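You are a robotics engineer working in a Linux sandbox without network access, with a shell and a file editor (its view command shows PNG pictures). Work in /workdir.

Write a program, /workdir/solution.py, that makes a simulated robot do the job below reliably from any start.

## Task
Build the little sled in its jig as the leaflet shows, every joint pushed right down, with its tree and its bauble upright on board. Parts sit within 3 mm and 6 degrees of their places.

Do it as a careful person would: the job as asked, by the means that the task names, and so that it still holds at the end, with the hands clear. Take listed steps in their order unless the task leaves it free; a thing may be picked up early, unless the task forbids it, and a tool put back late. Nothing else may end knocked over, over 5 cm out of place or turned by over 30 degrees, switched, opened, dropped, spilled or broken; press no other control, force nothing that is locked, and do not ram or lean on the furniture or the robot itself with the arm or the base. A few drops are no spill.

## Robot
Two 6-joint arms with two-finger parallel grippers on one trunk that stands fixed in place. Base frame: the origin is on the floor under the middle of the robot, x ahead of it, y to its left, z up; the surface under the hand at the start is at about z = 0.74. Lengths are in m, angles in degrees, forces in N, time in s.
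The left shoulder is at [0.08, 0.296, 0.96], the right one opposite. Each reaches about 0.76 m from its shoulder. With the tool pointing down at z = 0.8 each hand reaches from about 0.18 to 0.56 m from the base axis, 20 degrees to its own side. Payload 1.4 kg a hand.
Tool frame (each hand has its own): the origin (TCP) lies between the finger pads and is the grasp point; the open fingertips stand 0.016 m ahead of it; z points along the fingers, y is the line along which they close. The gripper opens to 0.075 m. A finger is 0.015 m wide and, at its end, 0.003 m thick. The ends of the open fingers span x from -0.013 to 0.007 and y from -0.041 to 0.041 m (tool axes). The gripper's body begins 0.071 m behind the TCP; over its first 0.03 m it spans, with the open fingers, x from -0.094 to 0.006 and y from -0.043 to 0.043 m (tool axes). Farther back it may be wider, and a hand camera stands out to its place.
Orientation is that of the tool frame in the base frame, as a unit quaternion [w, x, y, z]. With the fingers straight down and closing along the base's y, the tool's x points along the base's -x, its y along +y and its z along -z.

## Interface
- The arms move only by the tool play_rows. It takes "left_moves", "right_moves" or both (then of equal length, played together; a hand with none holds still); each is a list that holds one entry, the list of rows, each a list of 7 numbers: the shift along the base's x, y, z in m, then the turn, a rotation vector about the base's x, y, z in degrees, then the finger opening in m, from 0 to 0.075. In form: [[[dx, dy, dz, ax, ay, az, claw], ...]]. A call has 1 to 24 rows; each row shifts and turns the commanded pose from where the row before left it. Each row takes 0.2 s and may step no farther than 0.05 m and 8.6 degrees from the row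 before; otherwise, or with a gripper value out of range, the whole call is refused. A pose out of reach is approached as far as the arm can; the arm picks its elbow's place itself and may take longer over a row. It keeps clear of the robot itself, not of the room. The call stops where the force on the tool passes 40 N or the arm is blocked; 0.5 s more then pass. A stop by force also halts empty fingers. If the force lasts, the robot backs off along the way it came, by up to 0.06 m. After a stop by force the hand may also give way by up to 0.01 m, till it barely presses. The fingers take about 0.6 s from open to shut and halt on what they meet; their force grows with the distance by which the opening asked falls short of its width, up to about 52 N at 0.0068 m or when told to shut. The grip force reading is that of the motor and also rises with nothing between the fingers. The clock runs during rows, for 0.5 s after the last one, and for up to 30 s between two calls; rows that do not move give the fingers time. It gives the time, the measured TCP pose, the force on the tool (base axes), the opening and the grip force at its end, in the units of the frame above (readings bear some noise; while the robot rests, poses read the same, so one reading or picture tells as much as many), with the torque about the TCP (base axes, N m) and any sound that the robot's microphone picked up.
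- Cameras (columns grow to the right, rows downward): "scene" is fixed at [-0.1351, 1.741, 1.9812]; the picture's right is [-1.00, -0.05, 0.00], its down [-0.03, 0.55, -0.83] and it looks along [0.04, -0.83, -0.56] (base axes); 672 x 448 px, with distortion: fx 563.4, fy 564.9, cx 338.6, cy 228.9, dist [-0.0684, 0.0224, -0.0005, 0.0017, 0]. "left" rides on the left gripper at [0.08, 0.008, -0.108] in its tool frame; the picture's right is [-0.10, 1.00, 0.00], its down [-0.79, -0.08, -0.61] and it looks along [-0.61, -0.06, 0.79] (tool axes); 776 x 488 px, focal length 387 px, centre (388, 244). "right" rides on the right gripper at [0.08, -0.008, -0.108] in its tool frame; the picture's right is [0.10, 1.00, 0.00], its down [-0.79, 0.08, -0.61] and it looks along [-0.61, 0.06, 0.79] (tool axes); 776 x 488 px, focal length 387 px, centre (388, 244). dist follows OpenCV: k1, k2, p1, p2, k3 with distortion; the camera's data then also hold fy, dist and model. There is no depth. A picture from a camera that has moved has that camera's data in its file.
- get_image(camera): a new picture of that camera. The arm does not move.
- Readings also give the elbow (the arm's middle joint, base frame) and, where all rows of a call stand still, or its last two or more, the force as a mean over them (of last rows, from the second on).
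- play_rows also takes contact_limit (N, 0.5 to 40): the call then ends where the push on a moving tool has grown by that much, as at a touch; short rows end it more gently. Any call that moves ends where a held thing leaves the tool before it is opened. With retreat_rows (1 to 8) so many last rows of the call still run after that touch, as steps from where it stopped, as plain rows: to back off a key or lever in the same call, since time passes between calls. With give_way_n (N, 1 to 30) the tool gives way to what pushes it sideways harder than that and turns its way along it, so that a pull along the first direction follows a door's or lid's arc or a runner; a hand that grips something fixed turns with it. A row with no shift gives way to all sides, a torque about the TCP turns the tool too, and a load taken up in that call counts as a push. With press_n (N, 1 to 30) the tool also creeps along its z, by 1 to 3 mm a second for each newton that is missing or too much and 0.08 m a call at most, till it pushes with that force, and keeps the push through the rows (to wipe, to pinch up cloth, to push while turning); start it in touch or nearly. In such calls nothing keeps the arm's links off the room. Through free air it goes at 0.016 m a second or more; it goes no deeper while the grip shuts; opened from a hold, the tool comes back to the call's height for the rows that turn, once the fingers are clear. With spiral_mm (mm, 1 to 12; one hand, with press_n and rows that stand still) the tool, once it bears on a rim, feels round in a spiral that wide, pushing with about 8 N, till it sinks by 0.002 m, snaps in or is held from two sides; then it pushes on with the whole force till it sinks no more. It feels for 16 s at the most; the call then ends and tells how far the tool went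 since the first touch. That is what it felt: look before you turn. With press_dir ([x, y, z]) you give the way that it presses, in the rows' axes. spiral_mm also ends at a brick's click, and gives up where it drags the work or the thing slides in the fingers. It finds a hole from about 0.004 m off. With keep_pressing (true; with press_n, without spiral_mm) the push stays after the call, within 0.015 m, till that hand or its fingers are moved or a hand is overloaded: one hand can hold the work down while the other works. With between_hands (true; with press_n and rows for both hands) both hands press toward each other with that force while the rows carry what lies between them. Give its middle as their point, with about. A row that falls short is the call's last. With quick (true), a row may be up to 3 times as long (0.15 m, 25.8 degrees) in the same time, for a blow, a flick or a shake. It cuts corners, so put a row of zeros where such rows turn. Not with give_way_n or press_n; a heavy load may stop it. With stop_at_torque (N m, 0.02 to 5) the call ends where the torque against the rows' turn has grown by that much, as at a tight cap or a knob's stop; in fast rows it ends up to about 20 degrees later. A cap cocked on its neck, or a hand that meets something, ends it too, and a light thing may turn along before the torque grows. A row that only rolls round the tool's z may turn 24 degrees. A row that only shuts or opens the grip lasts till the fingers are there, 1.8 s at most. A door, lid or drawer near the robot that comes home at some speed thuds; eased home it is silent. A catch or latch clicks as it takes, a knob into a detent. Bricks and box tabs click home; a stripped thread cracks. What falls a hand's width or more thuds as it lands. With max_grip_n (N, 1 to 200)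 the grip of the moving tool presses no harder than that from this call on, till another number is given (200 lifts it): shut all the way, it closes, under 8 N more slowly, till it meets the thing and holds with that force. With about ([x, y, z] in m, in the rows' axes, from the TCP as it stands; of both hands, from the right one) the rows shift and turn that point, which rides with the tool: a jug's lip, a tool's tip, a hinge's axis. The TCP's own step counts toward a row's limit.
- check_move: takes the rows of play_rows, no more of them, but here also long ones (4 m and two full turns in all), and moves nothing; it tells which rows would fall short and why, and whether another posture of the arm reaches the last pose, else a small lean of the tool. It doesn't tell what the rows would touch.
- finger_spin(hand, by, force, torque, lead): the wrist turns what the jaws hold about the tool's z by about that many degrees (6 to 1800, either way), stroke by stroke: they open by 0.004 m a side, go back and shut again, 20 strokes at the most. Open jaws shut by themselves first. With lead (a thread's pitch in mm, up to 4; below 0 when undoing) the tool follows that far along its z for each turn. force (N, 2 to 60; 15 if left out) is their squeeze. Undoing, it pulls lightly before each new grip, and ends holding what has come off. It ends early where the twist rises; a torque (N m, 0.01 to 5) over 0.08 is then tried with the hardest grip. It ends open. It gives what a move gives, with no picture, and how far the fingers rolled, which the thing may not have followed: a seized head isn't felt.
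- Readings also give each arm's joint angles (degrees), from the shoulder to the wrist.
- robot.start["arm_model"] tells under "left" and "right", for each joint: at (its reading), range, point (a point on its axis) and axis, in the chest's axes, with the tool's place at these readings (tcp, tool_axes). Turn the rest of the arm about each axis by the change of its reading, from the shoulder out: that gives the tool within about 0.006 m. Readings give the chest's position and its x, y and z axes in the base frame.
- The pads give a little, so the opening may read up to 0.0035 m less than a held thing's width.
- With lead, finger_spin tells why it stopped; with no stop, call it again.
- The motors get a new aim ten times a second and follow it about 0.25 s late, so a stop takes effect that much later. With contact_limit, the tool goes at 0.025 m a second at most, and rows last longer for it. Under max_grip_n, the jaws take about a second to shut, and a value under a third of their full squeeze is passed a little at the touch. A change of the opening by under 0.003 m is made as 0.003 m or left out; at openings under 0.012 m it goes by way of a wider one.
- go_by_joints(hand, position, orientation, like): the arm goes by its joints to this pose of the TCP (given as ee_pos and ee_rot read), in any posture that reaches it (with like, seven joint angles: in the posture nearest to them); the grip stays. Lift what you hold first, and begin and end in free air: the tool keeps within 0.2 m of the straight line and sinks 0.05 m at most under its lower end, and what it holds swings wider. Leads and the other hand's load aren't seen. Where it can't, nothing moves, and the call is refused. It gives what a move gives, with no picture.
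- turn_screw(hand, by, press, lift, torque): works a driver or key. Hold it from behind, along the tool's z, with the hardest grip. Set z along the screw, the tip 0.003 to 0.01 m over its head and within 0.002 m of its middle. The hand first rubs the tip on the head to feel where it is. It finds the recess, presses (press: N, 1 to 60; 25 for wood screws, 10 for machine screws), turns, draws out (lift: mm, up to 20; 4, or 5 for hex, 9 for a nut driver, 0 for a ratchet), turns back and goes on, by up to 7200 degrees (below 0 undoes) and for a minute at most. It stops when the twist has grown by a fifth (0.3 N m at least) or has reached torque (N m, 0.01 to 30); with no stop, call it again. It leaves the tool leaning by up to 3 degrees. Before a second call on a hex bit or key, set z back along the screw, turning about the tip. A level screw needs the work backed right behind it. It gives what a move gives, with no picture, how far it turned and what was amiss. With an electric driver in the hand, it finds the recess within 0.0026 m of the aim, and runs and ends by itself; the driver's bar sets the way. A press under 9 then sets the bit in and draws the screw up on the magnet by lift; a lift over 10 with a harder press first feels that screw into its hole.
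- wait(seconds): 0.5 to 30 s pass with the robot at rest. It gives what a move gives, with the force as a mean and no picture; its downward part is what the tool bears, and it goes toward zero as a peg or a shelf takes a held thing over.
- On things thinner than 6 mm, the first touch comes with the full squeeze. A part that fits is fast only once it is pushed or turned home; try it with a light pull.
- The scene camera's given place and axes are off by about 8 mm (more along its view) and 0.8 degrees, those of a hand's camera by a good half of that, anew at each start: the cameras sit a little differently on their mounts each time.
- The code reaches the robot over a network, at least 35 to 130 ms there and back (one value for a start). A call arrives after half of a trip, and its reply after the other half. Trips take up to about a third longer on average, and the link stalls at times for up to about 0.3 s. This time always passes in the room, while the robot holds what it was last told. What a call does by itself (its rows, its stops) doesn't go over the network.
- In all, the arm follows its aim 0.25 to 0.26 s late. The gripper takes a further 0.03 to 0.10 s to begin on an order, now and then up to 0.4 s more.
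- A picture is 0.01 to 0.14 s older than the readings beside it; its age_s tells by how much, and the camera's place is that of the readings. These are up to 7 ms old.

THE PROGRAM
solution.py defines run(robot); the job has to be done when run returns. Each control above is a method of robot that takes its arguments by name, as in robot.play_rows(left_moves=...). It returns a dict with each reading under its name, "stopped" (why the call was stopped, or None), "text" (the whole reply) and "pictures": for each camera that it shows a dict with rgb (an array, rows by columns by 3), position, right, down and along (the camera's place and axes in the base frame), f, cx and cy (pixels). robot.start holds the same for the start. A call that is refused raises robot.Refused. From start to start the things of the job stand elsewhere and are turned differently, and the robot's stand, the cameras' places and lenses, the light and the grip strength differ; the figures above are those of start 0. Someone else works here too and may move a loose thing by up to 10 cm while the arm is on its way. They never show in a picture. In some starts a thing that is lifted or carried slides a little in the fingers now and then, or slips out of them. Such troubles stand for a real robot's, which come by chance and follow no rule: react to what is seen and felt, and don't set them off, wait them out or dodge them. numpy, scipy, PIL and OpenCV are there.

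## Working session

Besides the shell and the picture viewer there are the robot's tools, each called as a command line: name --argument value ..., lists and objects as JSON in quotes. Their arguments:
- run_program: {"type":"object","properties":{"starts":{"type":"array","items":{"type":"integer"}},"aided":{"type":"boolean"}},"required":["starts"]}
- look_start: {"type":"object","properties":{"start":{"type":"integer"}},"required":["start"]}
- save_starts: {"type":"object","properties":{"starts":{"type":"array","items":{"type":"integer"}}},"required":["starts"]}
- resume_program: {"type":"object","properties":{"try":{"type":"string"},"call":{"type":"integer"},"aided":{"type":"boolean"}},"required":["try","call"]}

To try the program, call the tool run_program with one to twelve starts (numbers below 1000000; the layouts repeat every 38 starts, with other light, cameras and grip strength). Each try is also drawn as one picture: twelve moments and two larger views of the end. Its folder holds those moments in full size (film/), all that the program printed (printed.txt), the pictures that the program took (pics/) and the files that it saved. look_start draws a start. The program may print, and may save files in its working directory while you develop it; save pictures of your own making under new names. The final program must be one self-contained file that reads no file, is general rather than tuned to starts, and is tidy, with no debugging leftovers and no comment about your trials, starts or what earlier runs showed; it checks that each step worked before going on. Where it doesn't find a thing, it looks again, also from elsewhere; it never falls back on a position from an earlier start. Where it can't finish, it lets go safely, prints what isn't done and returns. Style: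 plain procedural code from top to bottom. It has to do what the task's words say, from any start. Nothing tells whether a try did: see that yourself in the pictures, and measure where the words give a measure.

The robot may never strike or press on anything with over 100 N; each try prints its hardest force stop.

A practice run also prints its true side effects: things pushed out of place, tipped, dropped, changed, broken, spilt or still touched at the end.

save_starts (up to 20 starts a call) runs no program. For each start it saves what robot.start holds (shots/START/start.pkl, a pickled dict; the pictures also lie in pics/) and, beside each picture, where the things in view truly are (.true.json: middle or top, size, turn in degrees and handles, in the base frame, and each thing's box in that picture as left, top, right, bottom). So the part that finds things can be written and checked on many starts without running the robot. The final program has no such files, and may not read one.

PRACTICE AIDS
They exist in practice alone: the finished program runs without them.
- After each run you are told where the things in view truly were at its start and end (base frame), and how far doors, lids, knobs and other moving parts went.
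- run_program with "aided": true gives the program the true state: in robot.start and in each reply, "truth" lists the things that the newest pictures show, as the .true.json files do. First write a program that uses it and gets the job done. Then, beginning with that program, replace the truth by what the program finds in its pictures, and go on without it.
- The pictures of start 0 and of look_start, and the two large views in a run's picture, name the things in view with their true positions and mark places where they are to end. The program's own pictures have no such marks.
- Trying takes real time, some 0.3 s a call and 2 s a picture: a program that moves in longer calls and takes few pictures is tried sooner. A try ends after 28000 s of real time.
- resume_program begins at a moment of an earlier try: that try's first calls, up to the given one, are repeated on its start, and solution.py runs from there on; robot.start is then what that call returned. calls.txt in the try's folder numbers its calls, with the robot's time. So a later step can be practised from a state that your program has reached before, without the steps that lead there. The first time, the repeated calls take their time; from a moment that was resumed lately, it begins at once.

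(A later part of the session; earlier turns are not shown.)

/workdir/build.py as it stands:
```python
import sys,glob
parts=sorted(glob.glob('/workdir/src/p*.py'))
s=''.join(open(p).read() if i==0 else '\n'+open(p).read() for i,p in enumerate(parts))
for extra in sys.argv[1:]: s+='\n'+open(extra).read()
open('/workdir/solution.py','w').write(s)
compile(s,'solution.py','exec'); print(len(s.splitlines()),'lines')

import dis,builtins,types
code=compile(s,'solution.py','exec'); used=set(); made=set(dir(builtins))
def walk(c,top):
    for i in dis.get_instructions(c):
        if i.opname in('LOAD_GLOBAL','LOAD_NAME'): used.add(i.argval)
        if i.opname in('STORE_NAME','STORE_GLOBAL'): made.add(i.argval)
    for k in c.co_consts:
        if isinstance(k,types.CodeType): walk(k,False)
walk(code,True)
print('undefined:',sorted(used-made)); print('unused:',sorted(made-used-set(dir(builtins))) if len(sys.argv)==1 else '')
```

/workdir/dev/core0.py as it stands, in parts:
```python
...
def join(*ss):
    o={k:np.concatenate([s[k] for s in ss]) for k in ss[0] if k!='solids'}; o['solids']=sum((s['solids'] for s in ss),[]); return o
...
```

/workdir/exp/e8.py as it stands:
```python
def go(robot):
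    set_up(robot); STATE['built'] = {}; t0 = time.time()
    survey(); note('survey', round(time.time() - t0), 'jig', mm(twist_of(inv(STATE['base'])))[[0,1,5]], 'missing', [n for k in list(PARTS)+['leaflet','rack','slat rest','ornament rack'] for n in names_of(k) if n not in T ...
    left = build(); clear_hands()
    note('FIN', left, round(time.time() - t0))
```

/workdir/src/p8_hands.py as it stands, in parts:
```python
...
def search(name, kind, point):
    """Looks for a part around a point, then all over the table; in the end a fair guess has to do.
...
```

View /workdir/runs/070_start1002/film.png

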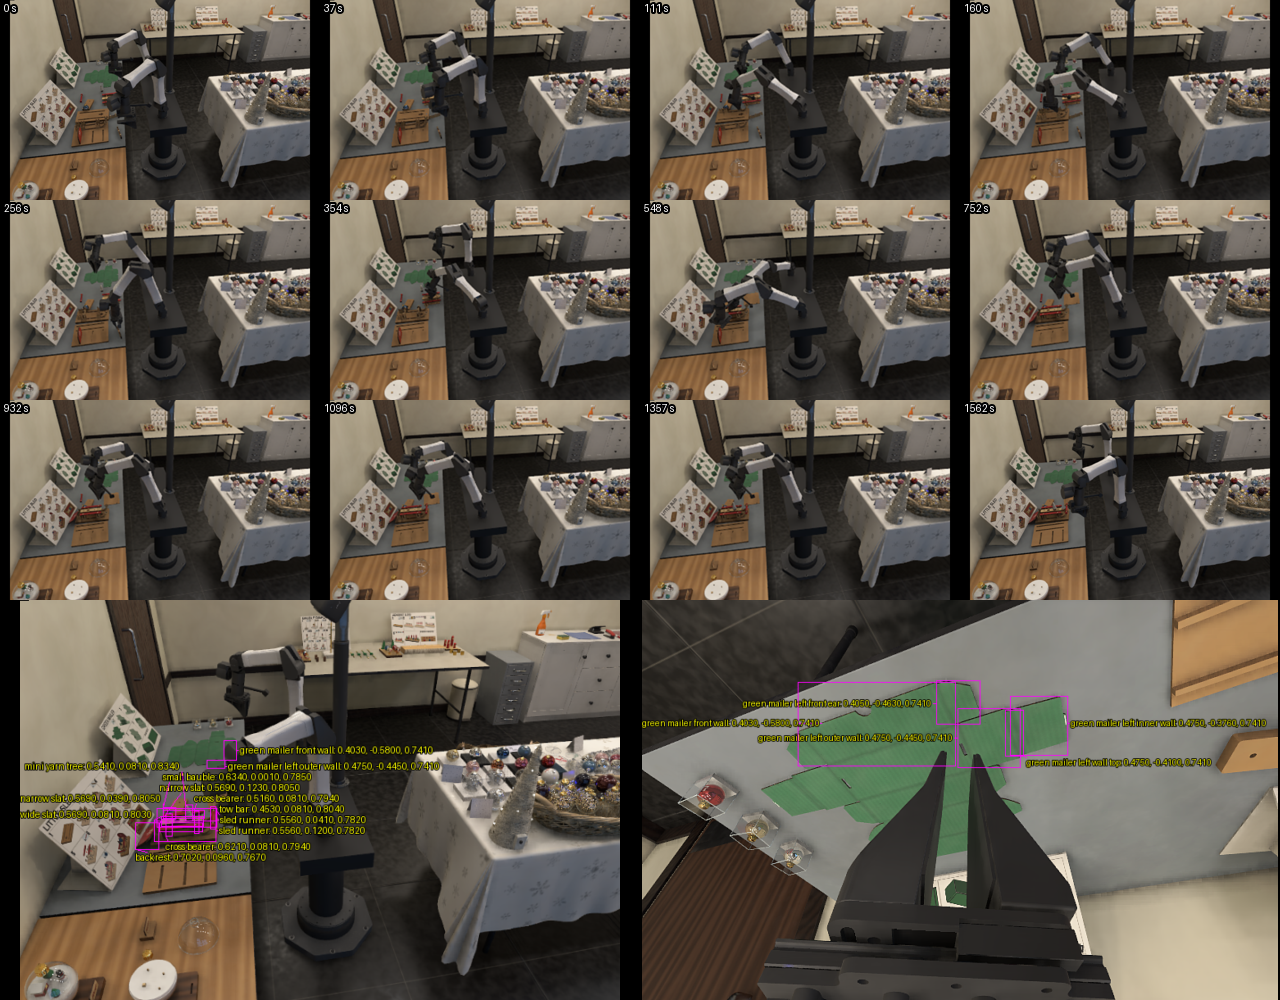

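```bash
cd /workdir; ls runs/070_start1002 runs/070_start1002/film; ls runs/070_start1002/pics | wc -l; ls runs/070_start1002/pics | tail -5; head -c 600 runs/070_start1002/calls.txt; grep -n -i "sound\|thud\|click" runs/070_start1002/calls.txt | head; cat dev/v.py
```

```text
runs/070_start1002:
calls.txt
film
film.png
pics
printed.txt
solution.py

runs/070_start1002/film:
00_0s.png
01_37s.png
02_111s.png
03_160s.png
04_256s.png
05_354s.png
06_548s.png
07_752s.png
08_932s.png
09_1096s.png
10_1357s.png
11_1562s.png
1186
995_left.png
996_right.json
996_right.png
999_left.json
999_left.png
1 0.2 s get_image
2 0.4 s get_image
3 1.7 s play_rows
4 4.1 s play_rows
5 5.4 s play_rows
6 8.6 s play_rows
7 10.6 s play_rows
8 10.8 s get_image
9 12.4 s play_rows
10 12.6 s get_image
11 14.9 s play_rows
12 15.0 s get_image
13 17.3 s play_rows
14 17.4 s get_image
15 19.3 s play_rows
16 19.4 s get_image
17 21.0 s play_rows
18 21.1 s get_image
19 24.4 s play_rows
20 26.6 s play_rows
21 26.7 s get_image
22 28.4 s play_rows
23 28.5 s get_image
24 30.8 s play_rows
25 31.1 s get_image
26 33.4 s play_rows
27 33.5 s get_image
28 35.4 s play_rows
29 35.5 s get_image
30 37.0 s play_rows
31 37.1 s get_i"""v.py RUN:START call call ... [-z zoom] : overlays of the pictures taken at these calls (state after the fit)"""
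exec(open('/workdir/dev/load.py').read())
run=tuple(map(int,sys.argv[1].split(':'))); L=load(run); ims=[]
idx=[j for j,e in enumerate(L) if e['call']=='view']
for a in sys.argv[2:]:
    n=int(a.rstrip('r')); i=min(range(len(idx)),key=lambda i:abs(L[idx[i]-1]['n']-n))
    v=restore(L,i); im=overlay(v) if not a.endswith('r') else np.ascontiguousarray(np.clip(v['rgb'][::-1,::-1,::-1]*1.25,0,255).astype('u1'))
    im=np.ascontiguousarray(im); cv2.putText(im,'%d %s'%(L[idx[i]-1]['n'],v['hand']),(5,20),0,0.7,(255,0,255),2); ims.append(im)
while len(ims)%2: ims.append(ims[0]*0)
cv2.imwrite('/tmp/v.jpg',np.vstack([np.hstack(ims[i:i+2]) for i in range(0,len(ims),2)]))
```

```bash
cd /workdir; cat > dev/sheet.py <<'EOF'
"""sheet.py DIR first last count [cols] : contact sheet of the program's pictures"""
import sys,glob,os,re,cv2,numpy as np
d=glob.glob('/workdir/runs/'+sys.argv[1]+'*')[0]; a,b,n=map(int,sys.argv[2:5]); cols=int(sys.argv[5]) if len(sys.argv)>5 else 4
fs=sorted((int(re.match(r'\d+',os.path.basename(f))[0]),f) for f in glob.glob(d+'/pics/*.png') if 'scene' not in f)
fs=[f for f in fs if a<=f[0]<=b]; fs=[fs[i] for i in np.unique(np.linspace(0,len(fs)-1,n).astype(int))]
w=1600//cols; ims=[]
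for k,f in fs:
    im=cv2.resize(np.ascontiguousarray(np.clip(cv2.imread(f)[::-1,::-1]*1.25,0,255).astype('u1')),(w,w*488//776),interpolation=cv2.INTER_AREA)
    cv2.putText(im,os.path.basename(f)[:-4],(4,16),0,0.55,(255,0,255),2); ims.append(im)
while len(ims)%cols: ims.append(ims[0]*0)
cv2.imwrite('/tmp/v.jpg',np.vstack([np.hstack(ims[i:i+cols]) for i in range(0,len(ims),cols)]))
EOF
python3 dev/sheet.py 070_start1002 700 1400 24; ls runs/070_start1002/pics | sed 's/_.*//' | sort -n | tail -1
```

```text
1454
```

View /tmp/v.jpg

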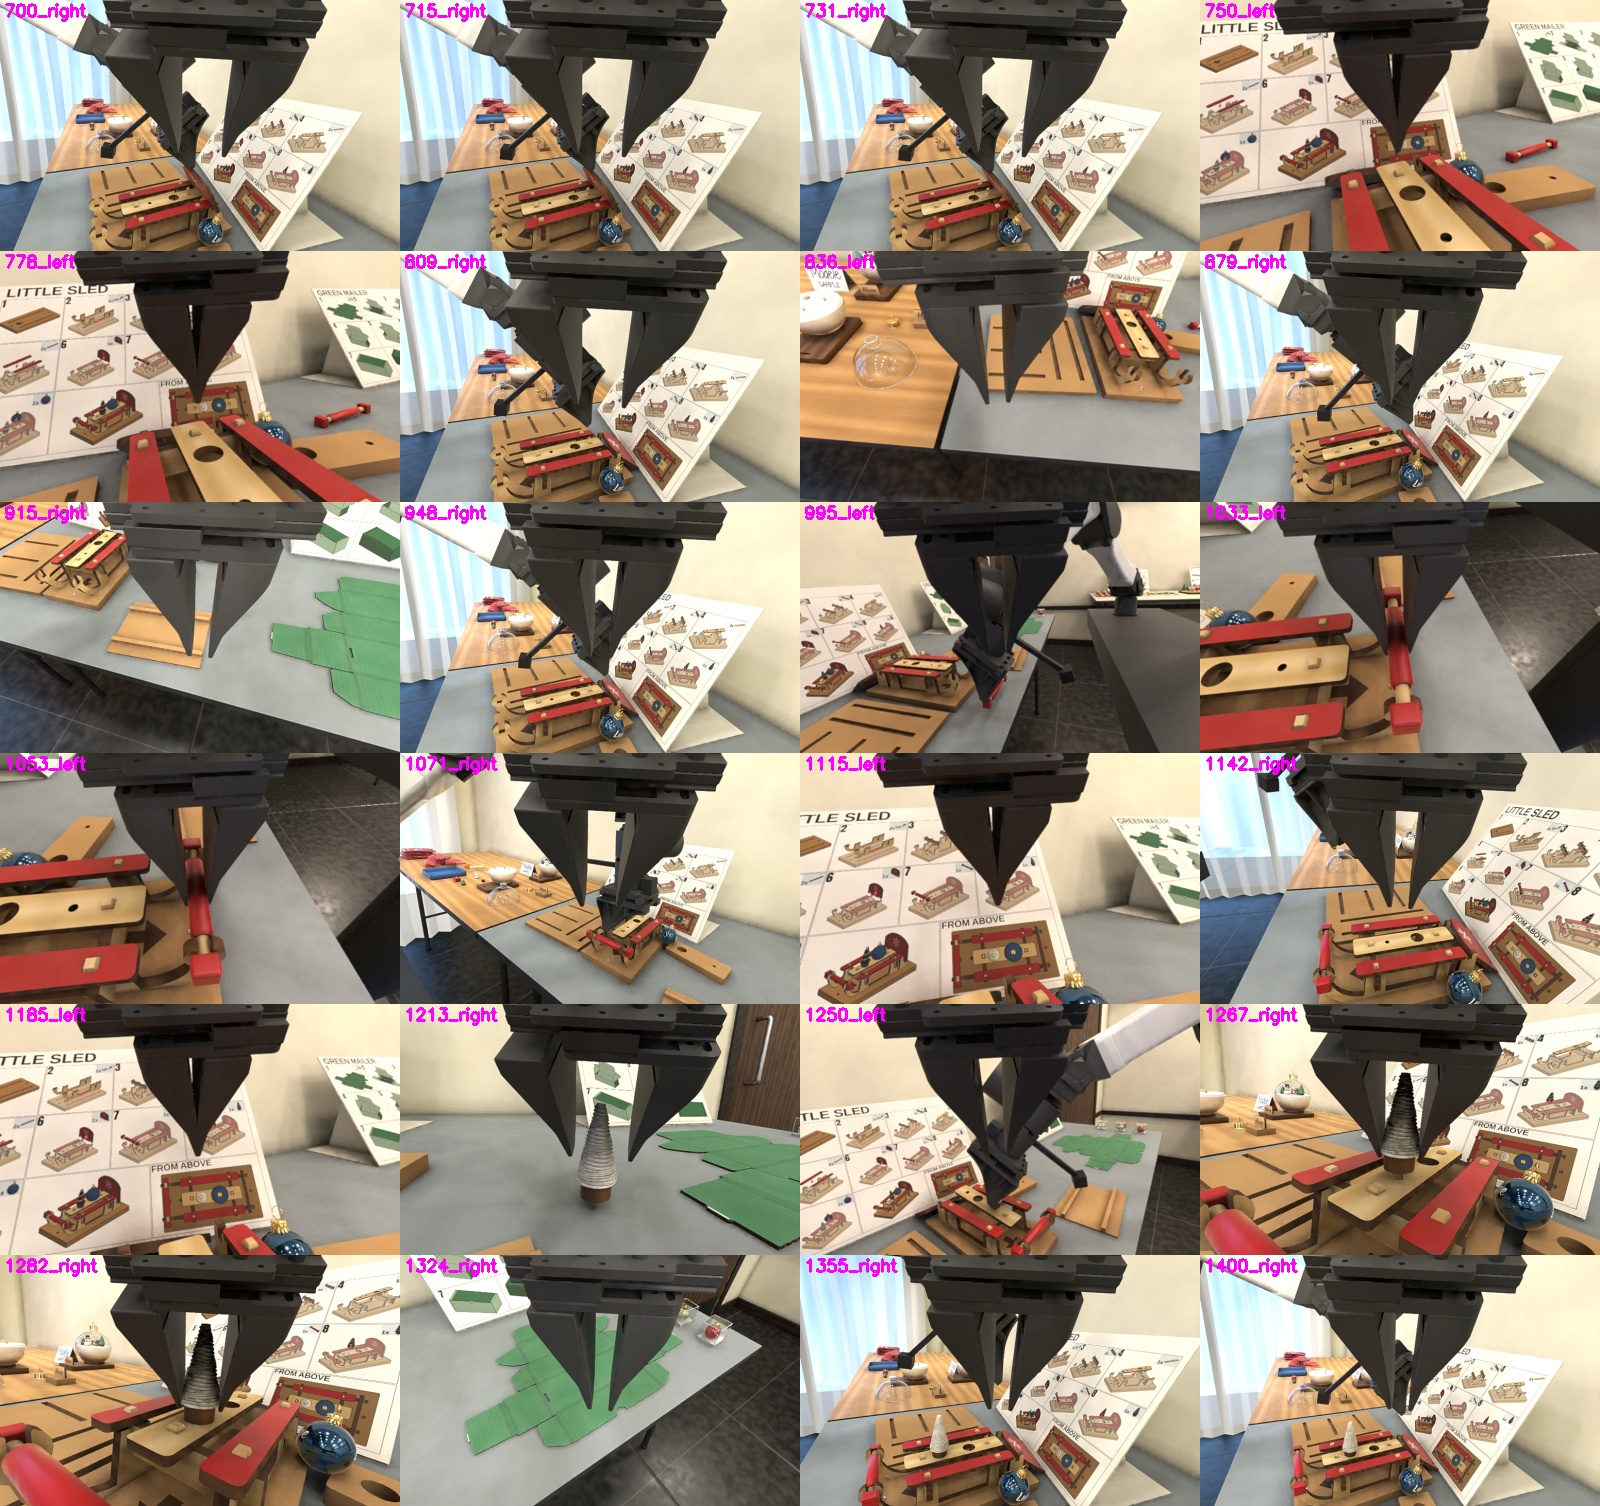

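```bash
cd /workdir; python3 dev/sheet.py 070_start1002 620 760 20; ls -d runs/*start{14,52,90,128,166} 2>/dev/null; ls runs/070_start1002/pics | grep png | sed 's/.png//' | sort -n | awk -F_ '$1>600 && $1<800' | tr '\n' ' '
```

```text
runs/014_start14
runs/050_start90
runs/051_start128
602_left 603_right 608_left 609_right 610_left 611_right 613_left 614_right 616_left 617_right 619_left 620_right 622_left 623_right 625_left 626_right 628_left 629_right 631_left 632_right 634_left 635_right 637_left 638_right 641_left 642_right 644_left 645_right 647_left 648_right 650_left 651_right 653_left 654_right 656_left 657_right 662_left 663_right 667_left 668_right 674_left 675_right 676_left 677_right 681_left 682_right 684_left 685_right 687_left 688_right 690_left 691_right 693_left 694_right 696_left 697_right 699_left 700_right 702_left 703_right 705_left 706_right 708_left 709_right 711_left 712_right 714_left 715_right 717_left 718_right 720_left 721_right 723_left 724_right 726_left 727_right 730_left 731_right 733_left 734_right 736_left 737_right 739_left 740_right 742_left 743_right 745_left 746_right 750_left 751_right 756_left 757_right 762_left 763_right 766_left 767_right 774_left 775_right 778_left 779_right 783_left 784_right 788_left 789_right 793_left 794_right 797_left 798_right 
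```

View /tmp/v.jpg

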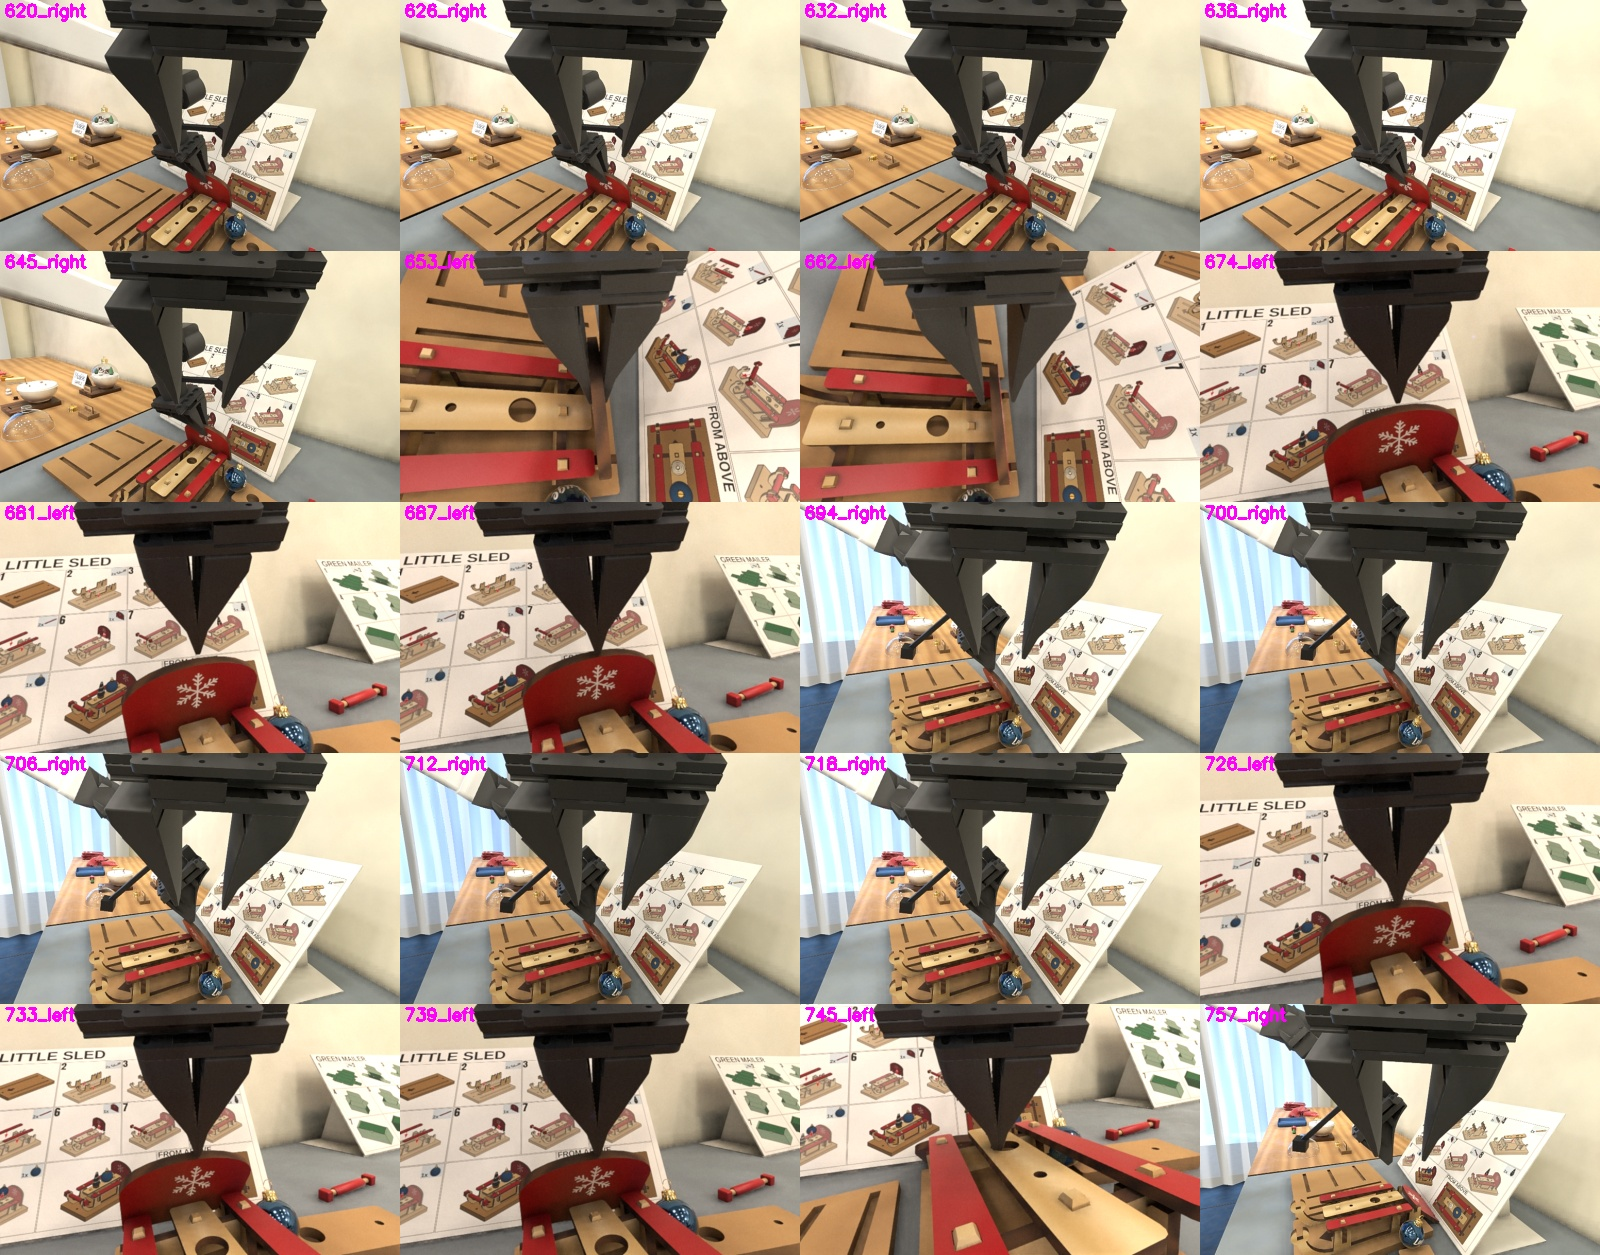

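```bash
cd /workdir; python3 - <<'EOF'
import cv2,numpy as np
d='runs/070_start1002/pics/'
ims=[]
for k in (663,682,694,706,718,727,737,743):
    im=np.clip(cv2.imread(d+'%d_right.png'%k)[::-1,::-1]*1.5,0,255).astype('u1')[250:488,260:510]
    im=cv2.resize(im,(400,380),interpolation=cv2.INTER_CUBIC); cv2.putText(im,str(k),(4,16),0,0.55,(255,0,255),2); ims.append(im)
for k in (681,693,705,717,726,733,739,742):
    im=np.clip(cv2.imread(d+'%d_left.png'%k)[::-1,::-1]*1.5,0,255).astype('u1')[230:488,220:540]
    im=cv2.resize(im,(400,380),interpolation=cv2.INTER_CUBIC); cv2.putText(im,str(k),(4,16),0,0.55,(255,0,255),2); ims.append(im)
cv2.imwrite('/tmp/v.jpg',np.vstack([np.hstack(ims[i:i+4]) for i in range(0,16,4)]))
EOF
grep -n "poke" runs/051_start128/notes.txt | cut -c1-200 | head -40
```

```text
(no output)
```

View /tmp/v.jpg

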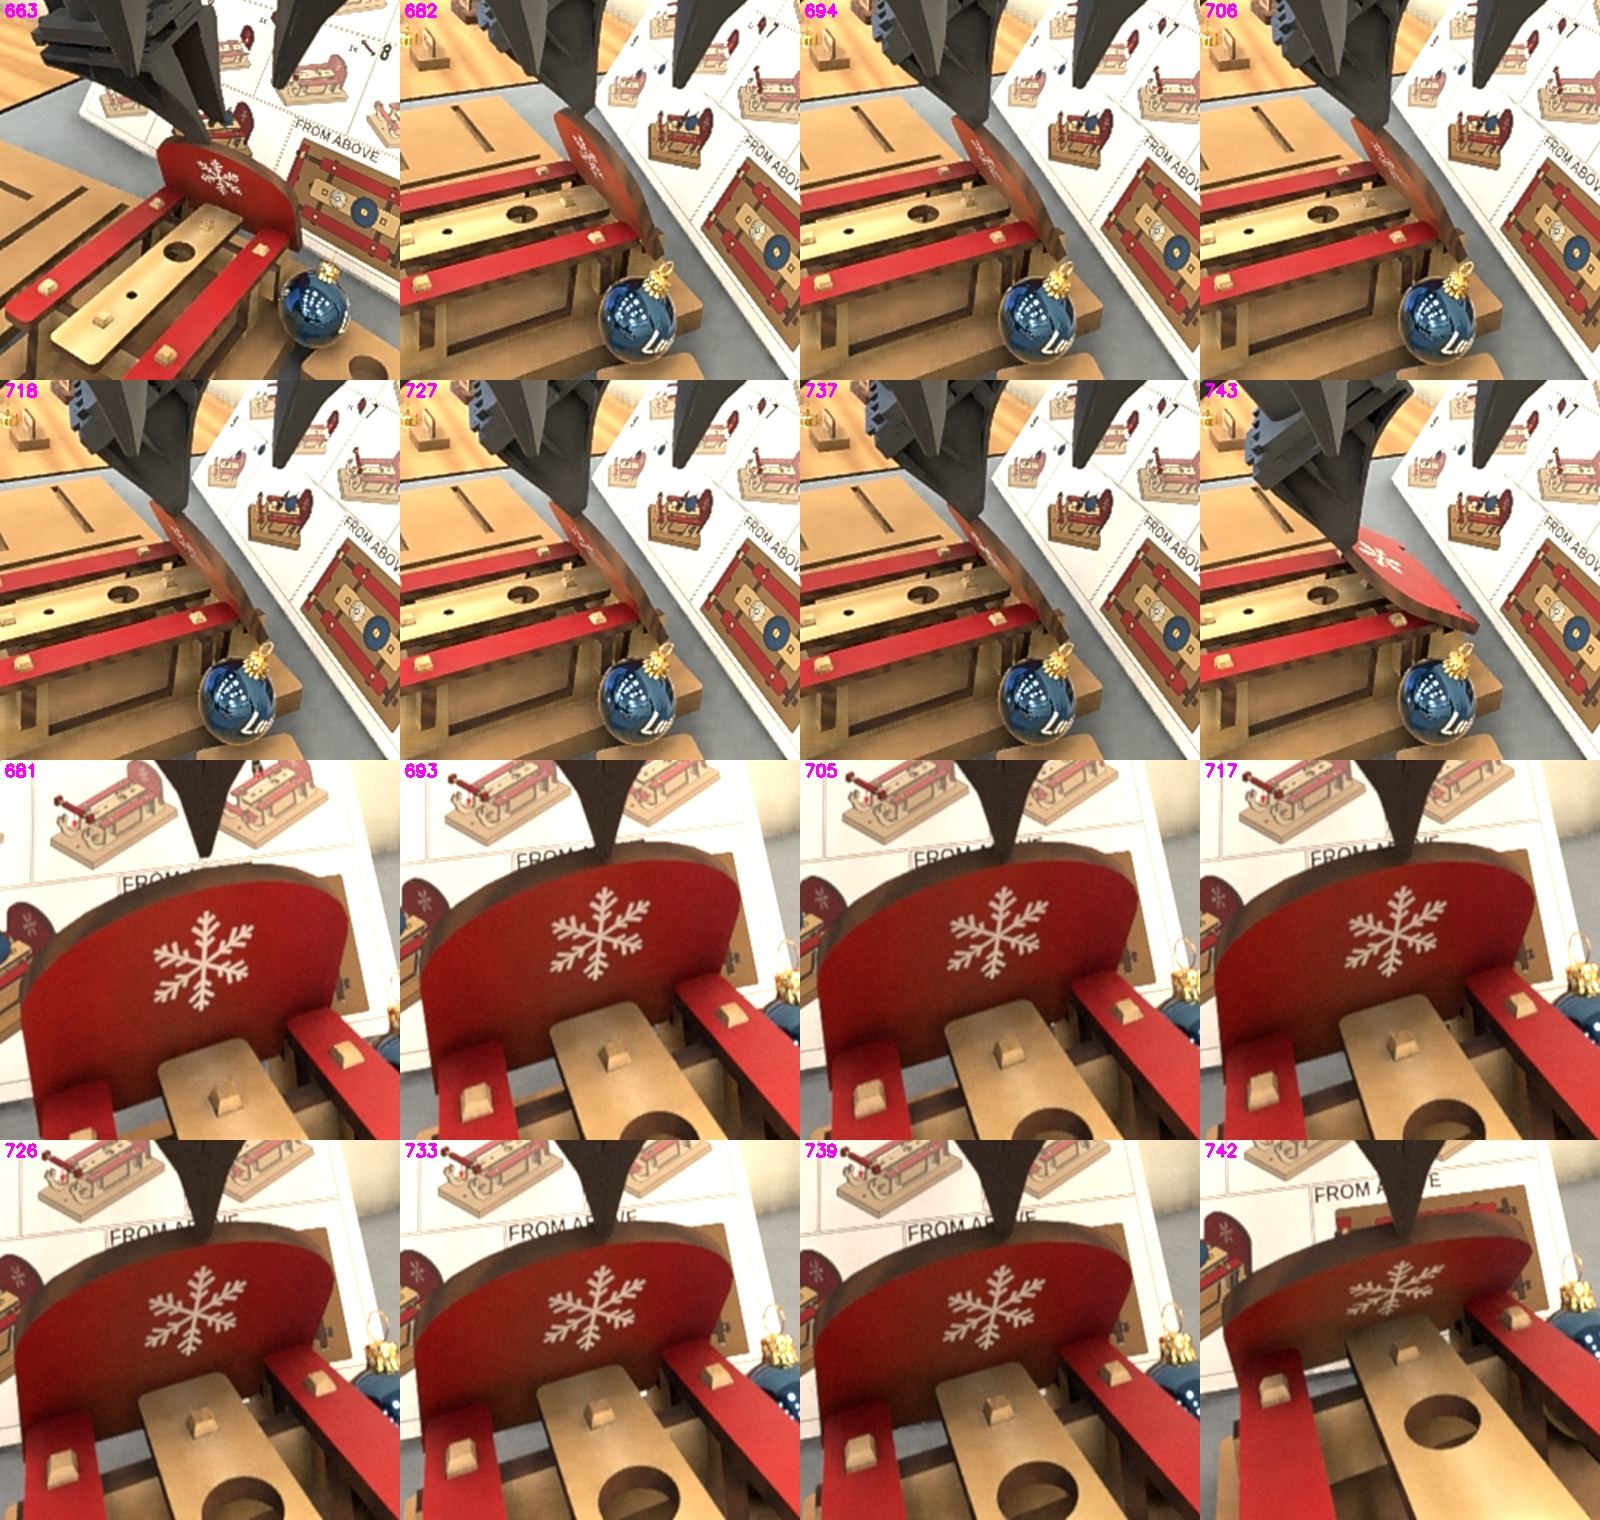

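```bash
cd /workdir; cp solution.py /workdir/final_v1.py; grep -n "plan\|FIN\|TROUBLE\|FAULT" runs/051_start128/notes.txt | cut -c1-160 | tail -22; grep -l "poke" runs/0[56]*/notes.txt | wc -l; for f in $(grep -l "poke" runs/0[56]*/notes.txt); do echo $f $(grep -c "^[0-9]* *poke" $f) $(grep "backrest poke" $f | cut -d' ' -f4- | tr '\n' '|') $(grep "backrest plan" $f | tail -1 | cut -d' ' -f4-); done | cut -c1-220; python3 build.py dev/aid.py exp/e8.py
```

```text
18:32 runner 2 plan ('left', True, '3.3', '8') [-54.0 -40.0 47.8 0.0 -15.0 0.0]
35:95 runner 1 plan ('left', True, '2.8', '8') [49.5 40.0 47.2 0.0 -30.0 0.0]
49:142 bearer 2 plan ('left', True, '8.1', '8') [43.3 0.0 78.1 -0.0 -35.0 -0.0]
78:233 bearer 1 plan ('left', True, '1.4', '8') [-52.5 1.0 58.9 -7.8 -7.8 -89.8]
120:359 FAULT [] ['bearer 1']
123:365 FAULT [] ['bearer 1']
144:433 wide slat plan ('left', True, '3.7', '32') [-5.0 0.0 71.7 -0.0 -30.0 0.0]
166:502 narrow slat 1 plan ('left', True, '3.7', '20') [-4.2 -42.0 72.1 0.0 -25.0 0.0]
188:575 narrow slat 2 plan ('right', True, '9.1', '20') [-8.2 42.0 68.7 -0.0 -55.0 0.0]
214:658 backrest plan ('left', False, '38.1', '8') [-187.9 7.9 70.0 -3.9 -3.9 -89.9]
223:701 backrest plan ('left', True, '20.7', '8') [70.8 4.6 103.2 -27.5 -51.3 -90.1]
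252:795 FAULT ['backrest'] ['narrow slat 1']
255:802 FAULT ['backrest'] ['narrow slat 1']
261:835 FAULT ['backrest'] ['narrow slat 1']
267:868 FAULT ['backrest'] ['narrow slat 1']
268:868 tow bar plan ('right', False, '19.7', '12') [-196.9 -44.7 26.6 -0.0 -40.0 -0.0]
276:903 tow bar plan ('left', True, '2.1', '13') [-115.5 0.0 74.0 0.0 -0.0 -90.0]
299:980 FAULT ['backrest'] []
302:986 FAULT ['backrest'] []
305:1013 backrest plan None None
306:1015 FIN ['backrest came off', 'tree not fitted', 'bauble not fitted'] 2773
9
runs/053_start114/notes.txt 21 left 35 2.46| ('left', True, '9.4', '8') [77.4 1.6 106.7 -19.5 3.9 87.9]
runs/053_start121/notes.txt 11 left 35 2.46| ('left', True, '9.5', '8') [77.4 1.6 106.7 -19.5 3.9 87.9]
runs/053_start124/notes.txt 8 left 30 1.93|left 30 1.94| ('left', True, '2.5', '8') [89.5 2.0 107.6 -15.7 15.7 89.0]
runs/053_start126/notes.txt 75 left 35 2.88|left 35 2.89| ('left', True, '14.0', '8') [71.4 0.5 105.6 -15.6 -7.8 88.7]
runs/053_start150/notes.txt 36 left 35 2.52|left 35 2.62|left 35 2.61| ('left', True, '11.3', '8') [71.4 0.0 105.6 -11.8 -11.8 89.4]
runs/054_start114/notes.txt 26 left 35 2.46 0|left 35 2.44 13| ('left', True, '9.4', '8') [77.4 1.6 106.7 -19.5 3.9 87.9]
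runs/054_start150/notes.txt 50 left 35 2.53 0|left 35 2.49 25|left 35 2.51 18.1| ('left', True, '11.3', '8') [71.4 0.0 105.6 -11.8 -11.8 89.4]
runs/055_start174/notes.txt 14 left 35 2.55 0| ('left', True, '9.7', '8') [77.4 1.6 106.7 -19.5 3.9 87.9]
runs/069_start156/notes.txt 28 left 35 2.77 0|left 35 2.56 23.3| ('left', True, '10.0', '8') [77.4 2.0 106.6 -23.3 7.8 87.0]
2524 lines
undefined: []
unused: 
```

run_program --starts '[1002,1040]' --aided true

```text
start 1002: the program ran to its end; ended at 1296 s after 1244 calls; force stops 0; side effects: none; picture: runs/071_start1002/film.png
truly, at the start (base frame, m): sled runner middle [0.555, 0.232, 0.778], turned -87.0 degrees; sled runner middle [0.557, 0.187, 0.778], turned -87.0 degrees; cross bearer middle [0.365, 0.303, 0.756], turned 104.0 degrees; cross bearer middle [0.39, 0.111, 0.756], turned -158.0 degrees; backrest middle [0.626, 0.318, 0.784], turned -87.0 degrees; narrow slat middle [0.425, -0.08, 0.756], turned -86.0 degrees; narrow slat middle [0.434, -0.2, 0.756], turned -86.0 degrees; wide slat middle [0.429, -0.14, 0.756], turned -86.0 degrees; tow bar middle [0.691, -0.187, 0.748], turned 94.0 degrees; small bauble middle [0.623, 0.002, 0.786], turned 16.0 degrees; mini yarn tree middle [0.517, -0.267, 0.777], turned -15.0 degrees; slat rest middle [0.429, -0.14, 0.746], turned -86.0 degrees; clear dome middle [0.487, 0.58, 0.777], turned -90.0 degrees; ornament rack middle [0.617, -0.076, 0.748], turned -101.0 degrees; green mailer left inner wall middle [0.475, -0.376, 0.741], turned to -0.0 degrees (shut 90.0, open 0.0); green mailer left wall top middle [0.475, -0.41, 0.741], turned to -0.0 degrees (shut 90.0, open 0.0)
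truly, at the end (base frame, m): sled runner middle [0.556, 0.12, 0.782], turned -90.0 degrees; sled runner middle [0.557, 0.04, 0.782], turned -90.0 degrees; cross bearer middle [0.517, 0.08, 0.794], turned 90.0 degrees; cross bearer middle [0.622, 0.08, 0.794], turned -90.0 degrees; backrest middle [0.654, 0.081, 0.827], turned -94.0 degrees; narrow slat middle [0.569, 0.038, 0.803], turned -90.0 degrees; narrow slat middle [0.569, 0.122, 0.803], turned -90.0 degrees; wide slat middle [0.569, 0.08, 0.803], turned -90.0 degrees; tow bar middle [0.454, 0.079, 0.805], turned 90.0 degrees; small bauble middle [0.7, -0.027, 0.759], turned 125.0 degrees; mini yarn tree middle [0.542, 0.08, 0.834], turned 52.0 degrees; green mailer left front ear middle [0.405, -0.463, 0.741], turned to -0.0 degrees (shut 90.0, open 0.0); green mailer left wall top middle [0.475, -0.41, 0.741], turned to -0.0 degrees (shut 90.0, open 0.0); green mailer left outer wall middle [0.475, -0.445, 0.741], turned to -0.0 degrees (shut 90.0, open 0.0); green mailer left inner wall middle [0.475, -0.376, 0.741], turned to -0.0 degrees (shut 90.0, open 0.0); green mailer front wall middle [0.403, -0.58, 0.741], turned to -0.0 degrees (shut 90.0, open 0.0)
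truly, parts that move: green mailer left inner wall turns from 90 (shut) to 0 (open) degrees: -0 at the start, -0 to -0 on the way, -0 at the end; green mailer left wall top turns from 90 (shut) to 0 (open) degrees: -0 at the start, -0 to -0 on the way, -0 at the end; green mailer left front ear turns from 90 (shut) to 0 (open) degrees: -0 at the start, -0 to -0 on the way, -0 at the end; green mailer left outer wall turns from 90 (shut) to 0 (open) degrees: -0 at the start, -0 to -0 on the way, -0 at the end; green mailer front wall turns from 90 (shut) to 0 (open) degrees: -0 at the start, -0 to -0 on the way, -0 at the end; green mailer left back ear turns from 90 (shut) to 0 (open) degrees: 0 at the start, 0 to 0 on the way, 0 at the end; green mailer left lid wing turns from 90 (shut) to 0 (open) degrees: 0 at the start, 0 to 0 on the way, 0 at the end

start 1040: the program ran to its end; ended at 1238 s after 1246 calls; force stops 0; side effects: none; picture: runs/071_start1040/film.png
truly, at the start (base frame, m): sled runner middle [0.555, 0.232, 0.778], turned -87.0 degrees; sled runner middle [0.557, 0.187, 0.778], turned -87.0 degrees; cross bearer middle [0.365, 0.303, 0.756], turned 104.0 degrees; cross bearer middle [0.39, 0.111, 0.756], turned -158.0 degrees; backrest middle [0.626, 0.318, 0.784], turned -87.0 degrees; narrow slat middle [0.425, -0.08, 0.756], turned -86.0 degrees; narrow slat middle [0.434, -0.2, 0.756], turned -86.0 degrees; wide slat middle [0.429, -0.14, 0.756], turned -86.0 degrees; tow bar middle [0.691, -0.187, 0.748], turned 94.0 degrees; small bauble middle [0.623, 0.002, 0.786], turned 16.0 degrees; mini yarn tree middle [0.517, -0.267, 0.777], turned -15.0 degrees; slat rest middle [0.429, -0.14, 0.746], turned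 -86.0 degrees; clear dome middle [0.487, 0.58, 0.777], turned -90.0 degrees; ornament rack middle [0.617, -0.076, 0.748], turned -101.0 degrees; name board middle [0.637, 0.54, 0.763], turned -90.0 degrees; snow base middle [0.558, 0.755, 0.783], turned -90.0 degrees
truly, at the end (base frame, m): sled runner middle [0.557, 0.12, 0.782], turned -90.0 degrees; sled runner middle [0.557, 0.04, 0.782], turned -90.0 degrees; cross bearer middle [0.517, 0.08, 0.794], turned 90.0 degrees; cross bearer middle [0.622, 0.08, 0.795], turned -90.0 degrees; backrest middle [0.655, 0.081, 0.827], turned -94.0 degrees; narrow slat middle [0.569, 0.038, 0.805], turned -90.0 degrees; narrow slat middle [0.569, 0.122, 0.804], turned -90.0 degrees; wide slat middle [0.569, 0.08, 0.804], turned -90.0 degrees; tow bar middle [0.454, 0.079, 0.805], turned 90.0 degrees; small bauble middle [0.687, -0.012, 0.759], turned 156.0 degrees; mini yarn tree middle [0.541, 0.08, 0.834], turned 51.0 degrees; green mailer left front ear middle [0.405, -0.463, 0.741], turned to -0.0 degrees (shut 90.0, open 0.0); green mailer left wall top middle [0.475, -0.41, 0.741], turned to -0.0 degrees (shut 90.0, open 0.0); green mailer left outer wall middle [0.475, -0.445, 0.741], turned to -0.0 degrees (shut 90.0, open 0.0); green mailer left inner wall middle [0.475, -0.376, 0.741], turned to -0.0 degrees (shut 90.0, open 0.0); green mailer front wall middle [0.403, -0.58, 0.741], turned to -0.0 degrees (shut 90.0, open 0.0)
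truly, parts that move: green mailer left inner wall turns from 90 (shut) to 0 (open) degrees: -0 at the start, -0 to -0 on the way, -0 at the end; green mailer left front ear turns from 90 (shut) to 0 (open) degrees: -0 at the start, -0 to -0 on the way, -0 at the end; green mailer left wall top turns from 90 (shut) to 0 (open) degrees: -0 at the start, -0 to -0 on the way, -0 at the end; green mailer left outer wall turns from 90 (shut) to 0 (open) degrees: -0 at the start, -0 to -0 on the way, -0 at the end; green mailer front wall turns from 90 (shut) to 0 (open) degrees: -0 at the start, -0 to -0 on the way, -0 at the end; green mailer left back ear turns from 90 (shut) to 0 (open) degrees: 0 at the start, 0 to 0 on the way, 0 at the end; green mailer left lid wing turns from 90 (shut) to 0 (open) degrees: 0 at the start, 0 to 0 on the way, 0 at the end
```

```bash
cd /workdir; python3 - <<'EOF'
import glob,re,collections
R=collections.defaultdict(list)
for d in sorted(glob.glob('runs/*_start*')):
    m=re.search(r'(\d+)_start(\d+)',d); r,s=int(m[1]),int(m[2])
    try: t=open(d+'/notes.txt').read()
    except: 
        t=open(d+'/printed.txt').read()
        if r>=70: R[s%38].append('%d:%d%s'%(r,s,'+' if 'is built' in t else '-'))
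        continue
    f=re.search(r'FIN (\[.*\])',t)
    if f and 'survey' in t and r>=48: R[s%38].append('%d:%d%s'%(r,s,'+' if f[1]=='[]' else '-'))
for k in range(38): print(k,' '.join(R[k]))
EOF
grep -n "plan\|FIN\|TROUBLE\|FAULT\|again\|SEARCH\|backrest poke" runs/071_start1002/notes.txt | cut -c1-130 | head -60
```

```text
18:32 runner 2 plan ('left', True, '3.5', '8') [-54.5 -40.0 47.6 0.0 -20.0 0.0]
35:83 runner 1 plan ('left', True, '2.9', '8') [-53.5 40.0 47.9 0.0 -10.0 0.0]
57:153 bearer 1 plan ('left', True, '8.1', '8') [43.3 0.0 78.1 -0.0 -35.0 -0.0]
83:237 bearer 2 plan ('left', True, '1.5', '8') [-52.5 1.0 58.9 -7.8 -7.8 -89.8]
117:340 wide slat plan ('left', True, '4.1', '32') [-5.7 0.0 71.2 -0.0 -35.0 0.0]
137:404 narrow slat 2 plan ('left', True, '3.6', '20') [-5.0 -42.0 71.7 -0.0 -30.0 -0.0]
156:466 narrow slat 1 plan ('right', True, '11.8', '20') [-11.5 42.0 71.0 -0.0 -55.0 0.0]
175:535 backrest plan ('left', True, '21.2', '8') [65.6 1.0 103.7 -23.3 -7.8 87.0]
203:639 backrest poke left 45 3.84 -0
216:690 backrest poke left 45 4.22 -14
221:719 backrest poke left 45 4.09 -7.4
231:763 FAULT ['backrest'] []
234:769 FAULT ['backrest'] []
236:770 backrest poke left 45 3.86 13.7
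245:809 backrest again None
248:815 FAULT ['backrest'] []
250:816 backrest poke left 50 4.53 -21.3
257:855 backrest again None
260:861 FAULT [] ['backrest']
261:861 tow bar plan ('right', False, '19.9', '12') [-195.4 -44.2 26.6 -0.0 -40.0 -0.0]
269:901 tow bar plan ('left', True, '2.3', '13') [-115.5 1.2 78.0 -3.9 -3.9 -89.9]
292:975 FAULT ['backrest'] []
295:981 FAULT ['backrest'] []
297:982 backrest poke left 50 4.53 -25
308:1030 backrest again None
311:1036 FAULT ['backrest'] []
313:1037 backrest poke left 50 4.53 -21.5
320:1072 backrest again None
323:1078 FAULT [] ['backrest']
324:1078 tree plan ('right', True, '4.0', '28') [-31.3 -1.9 88.6 10.5 -39.1 28.8]
346:1137 FAULT ['backrest'] []
349:1145 FAULT ['backrest'] []
351:1146 backrest poke left 45 3.92 6.53
360:1190 backrest again None
363:1196 FAULT ['backrest'] []
365:1197 backrest poke left 45 4.16 -12.7
371:1228 backrest again None
374:1234 FAULT ['backrest'] []
377:1242 bauble plan None None
378:1244 FIN ['bauble not fitted'] 1768Traceback (most recent call last):
  File "<stdin>", line 5, in <module>
FileNotFoundError: [Errno 2] No such file or directory: 'runs/002_start1/notes.txt'

During handling of the above exception, another exception occurred:

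Traceback (most recent call last):
  File "<stdin>", line 7, in <module>
FileNotFoundError: [Errno 2] No such file or directory: 'runs/002_start1/printed.txt'
```

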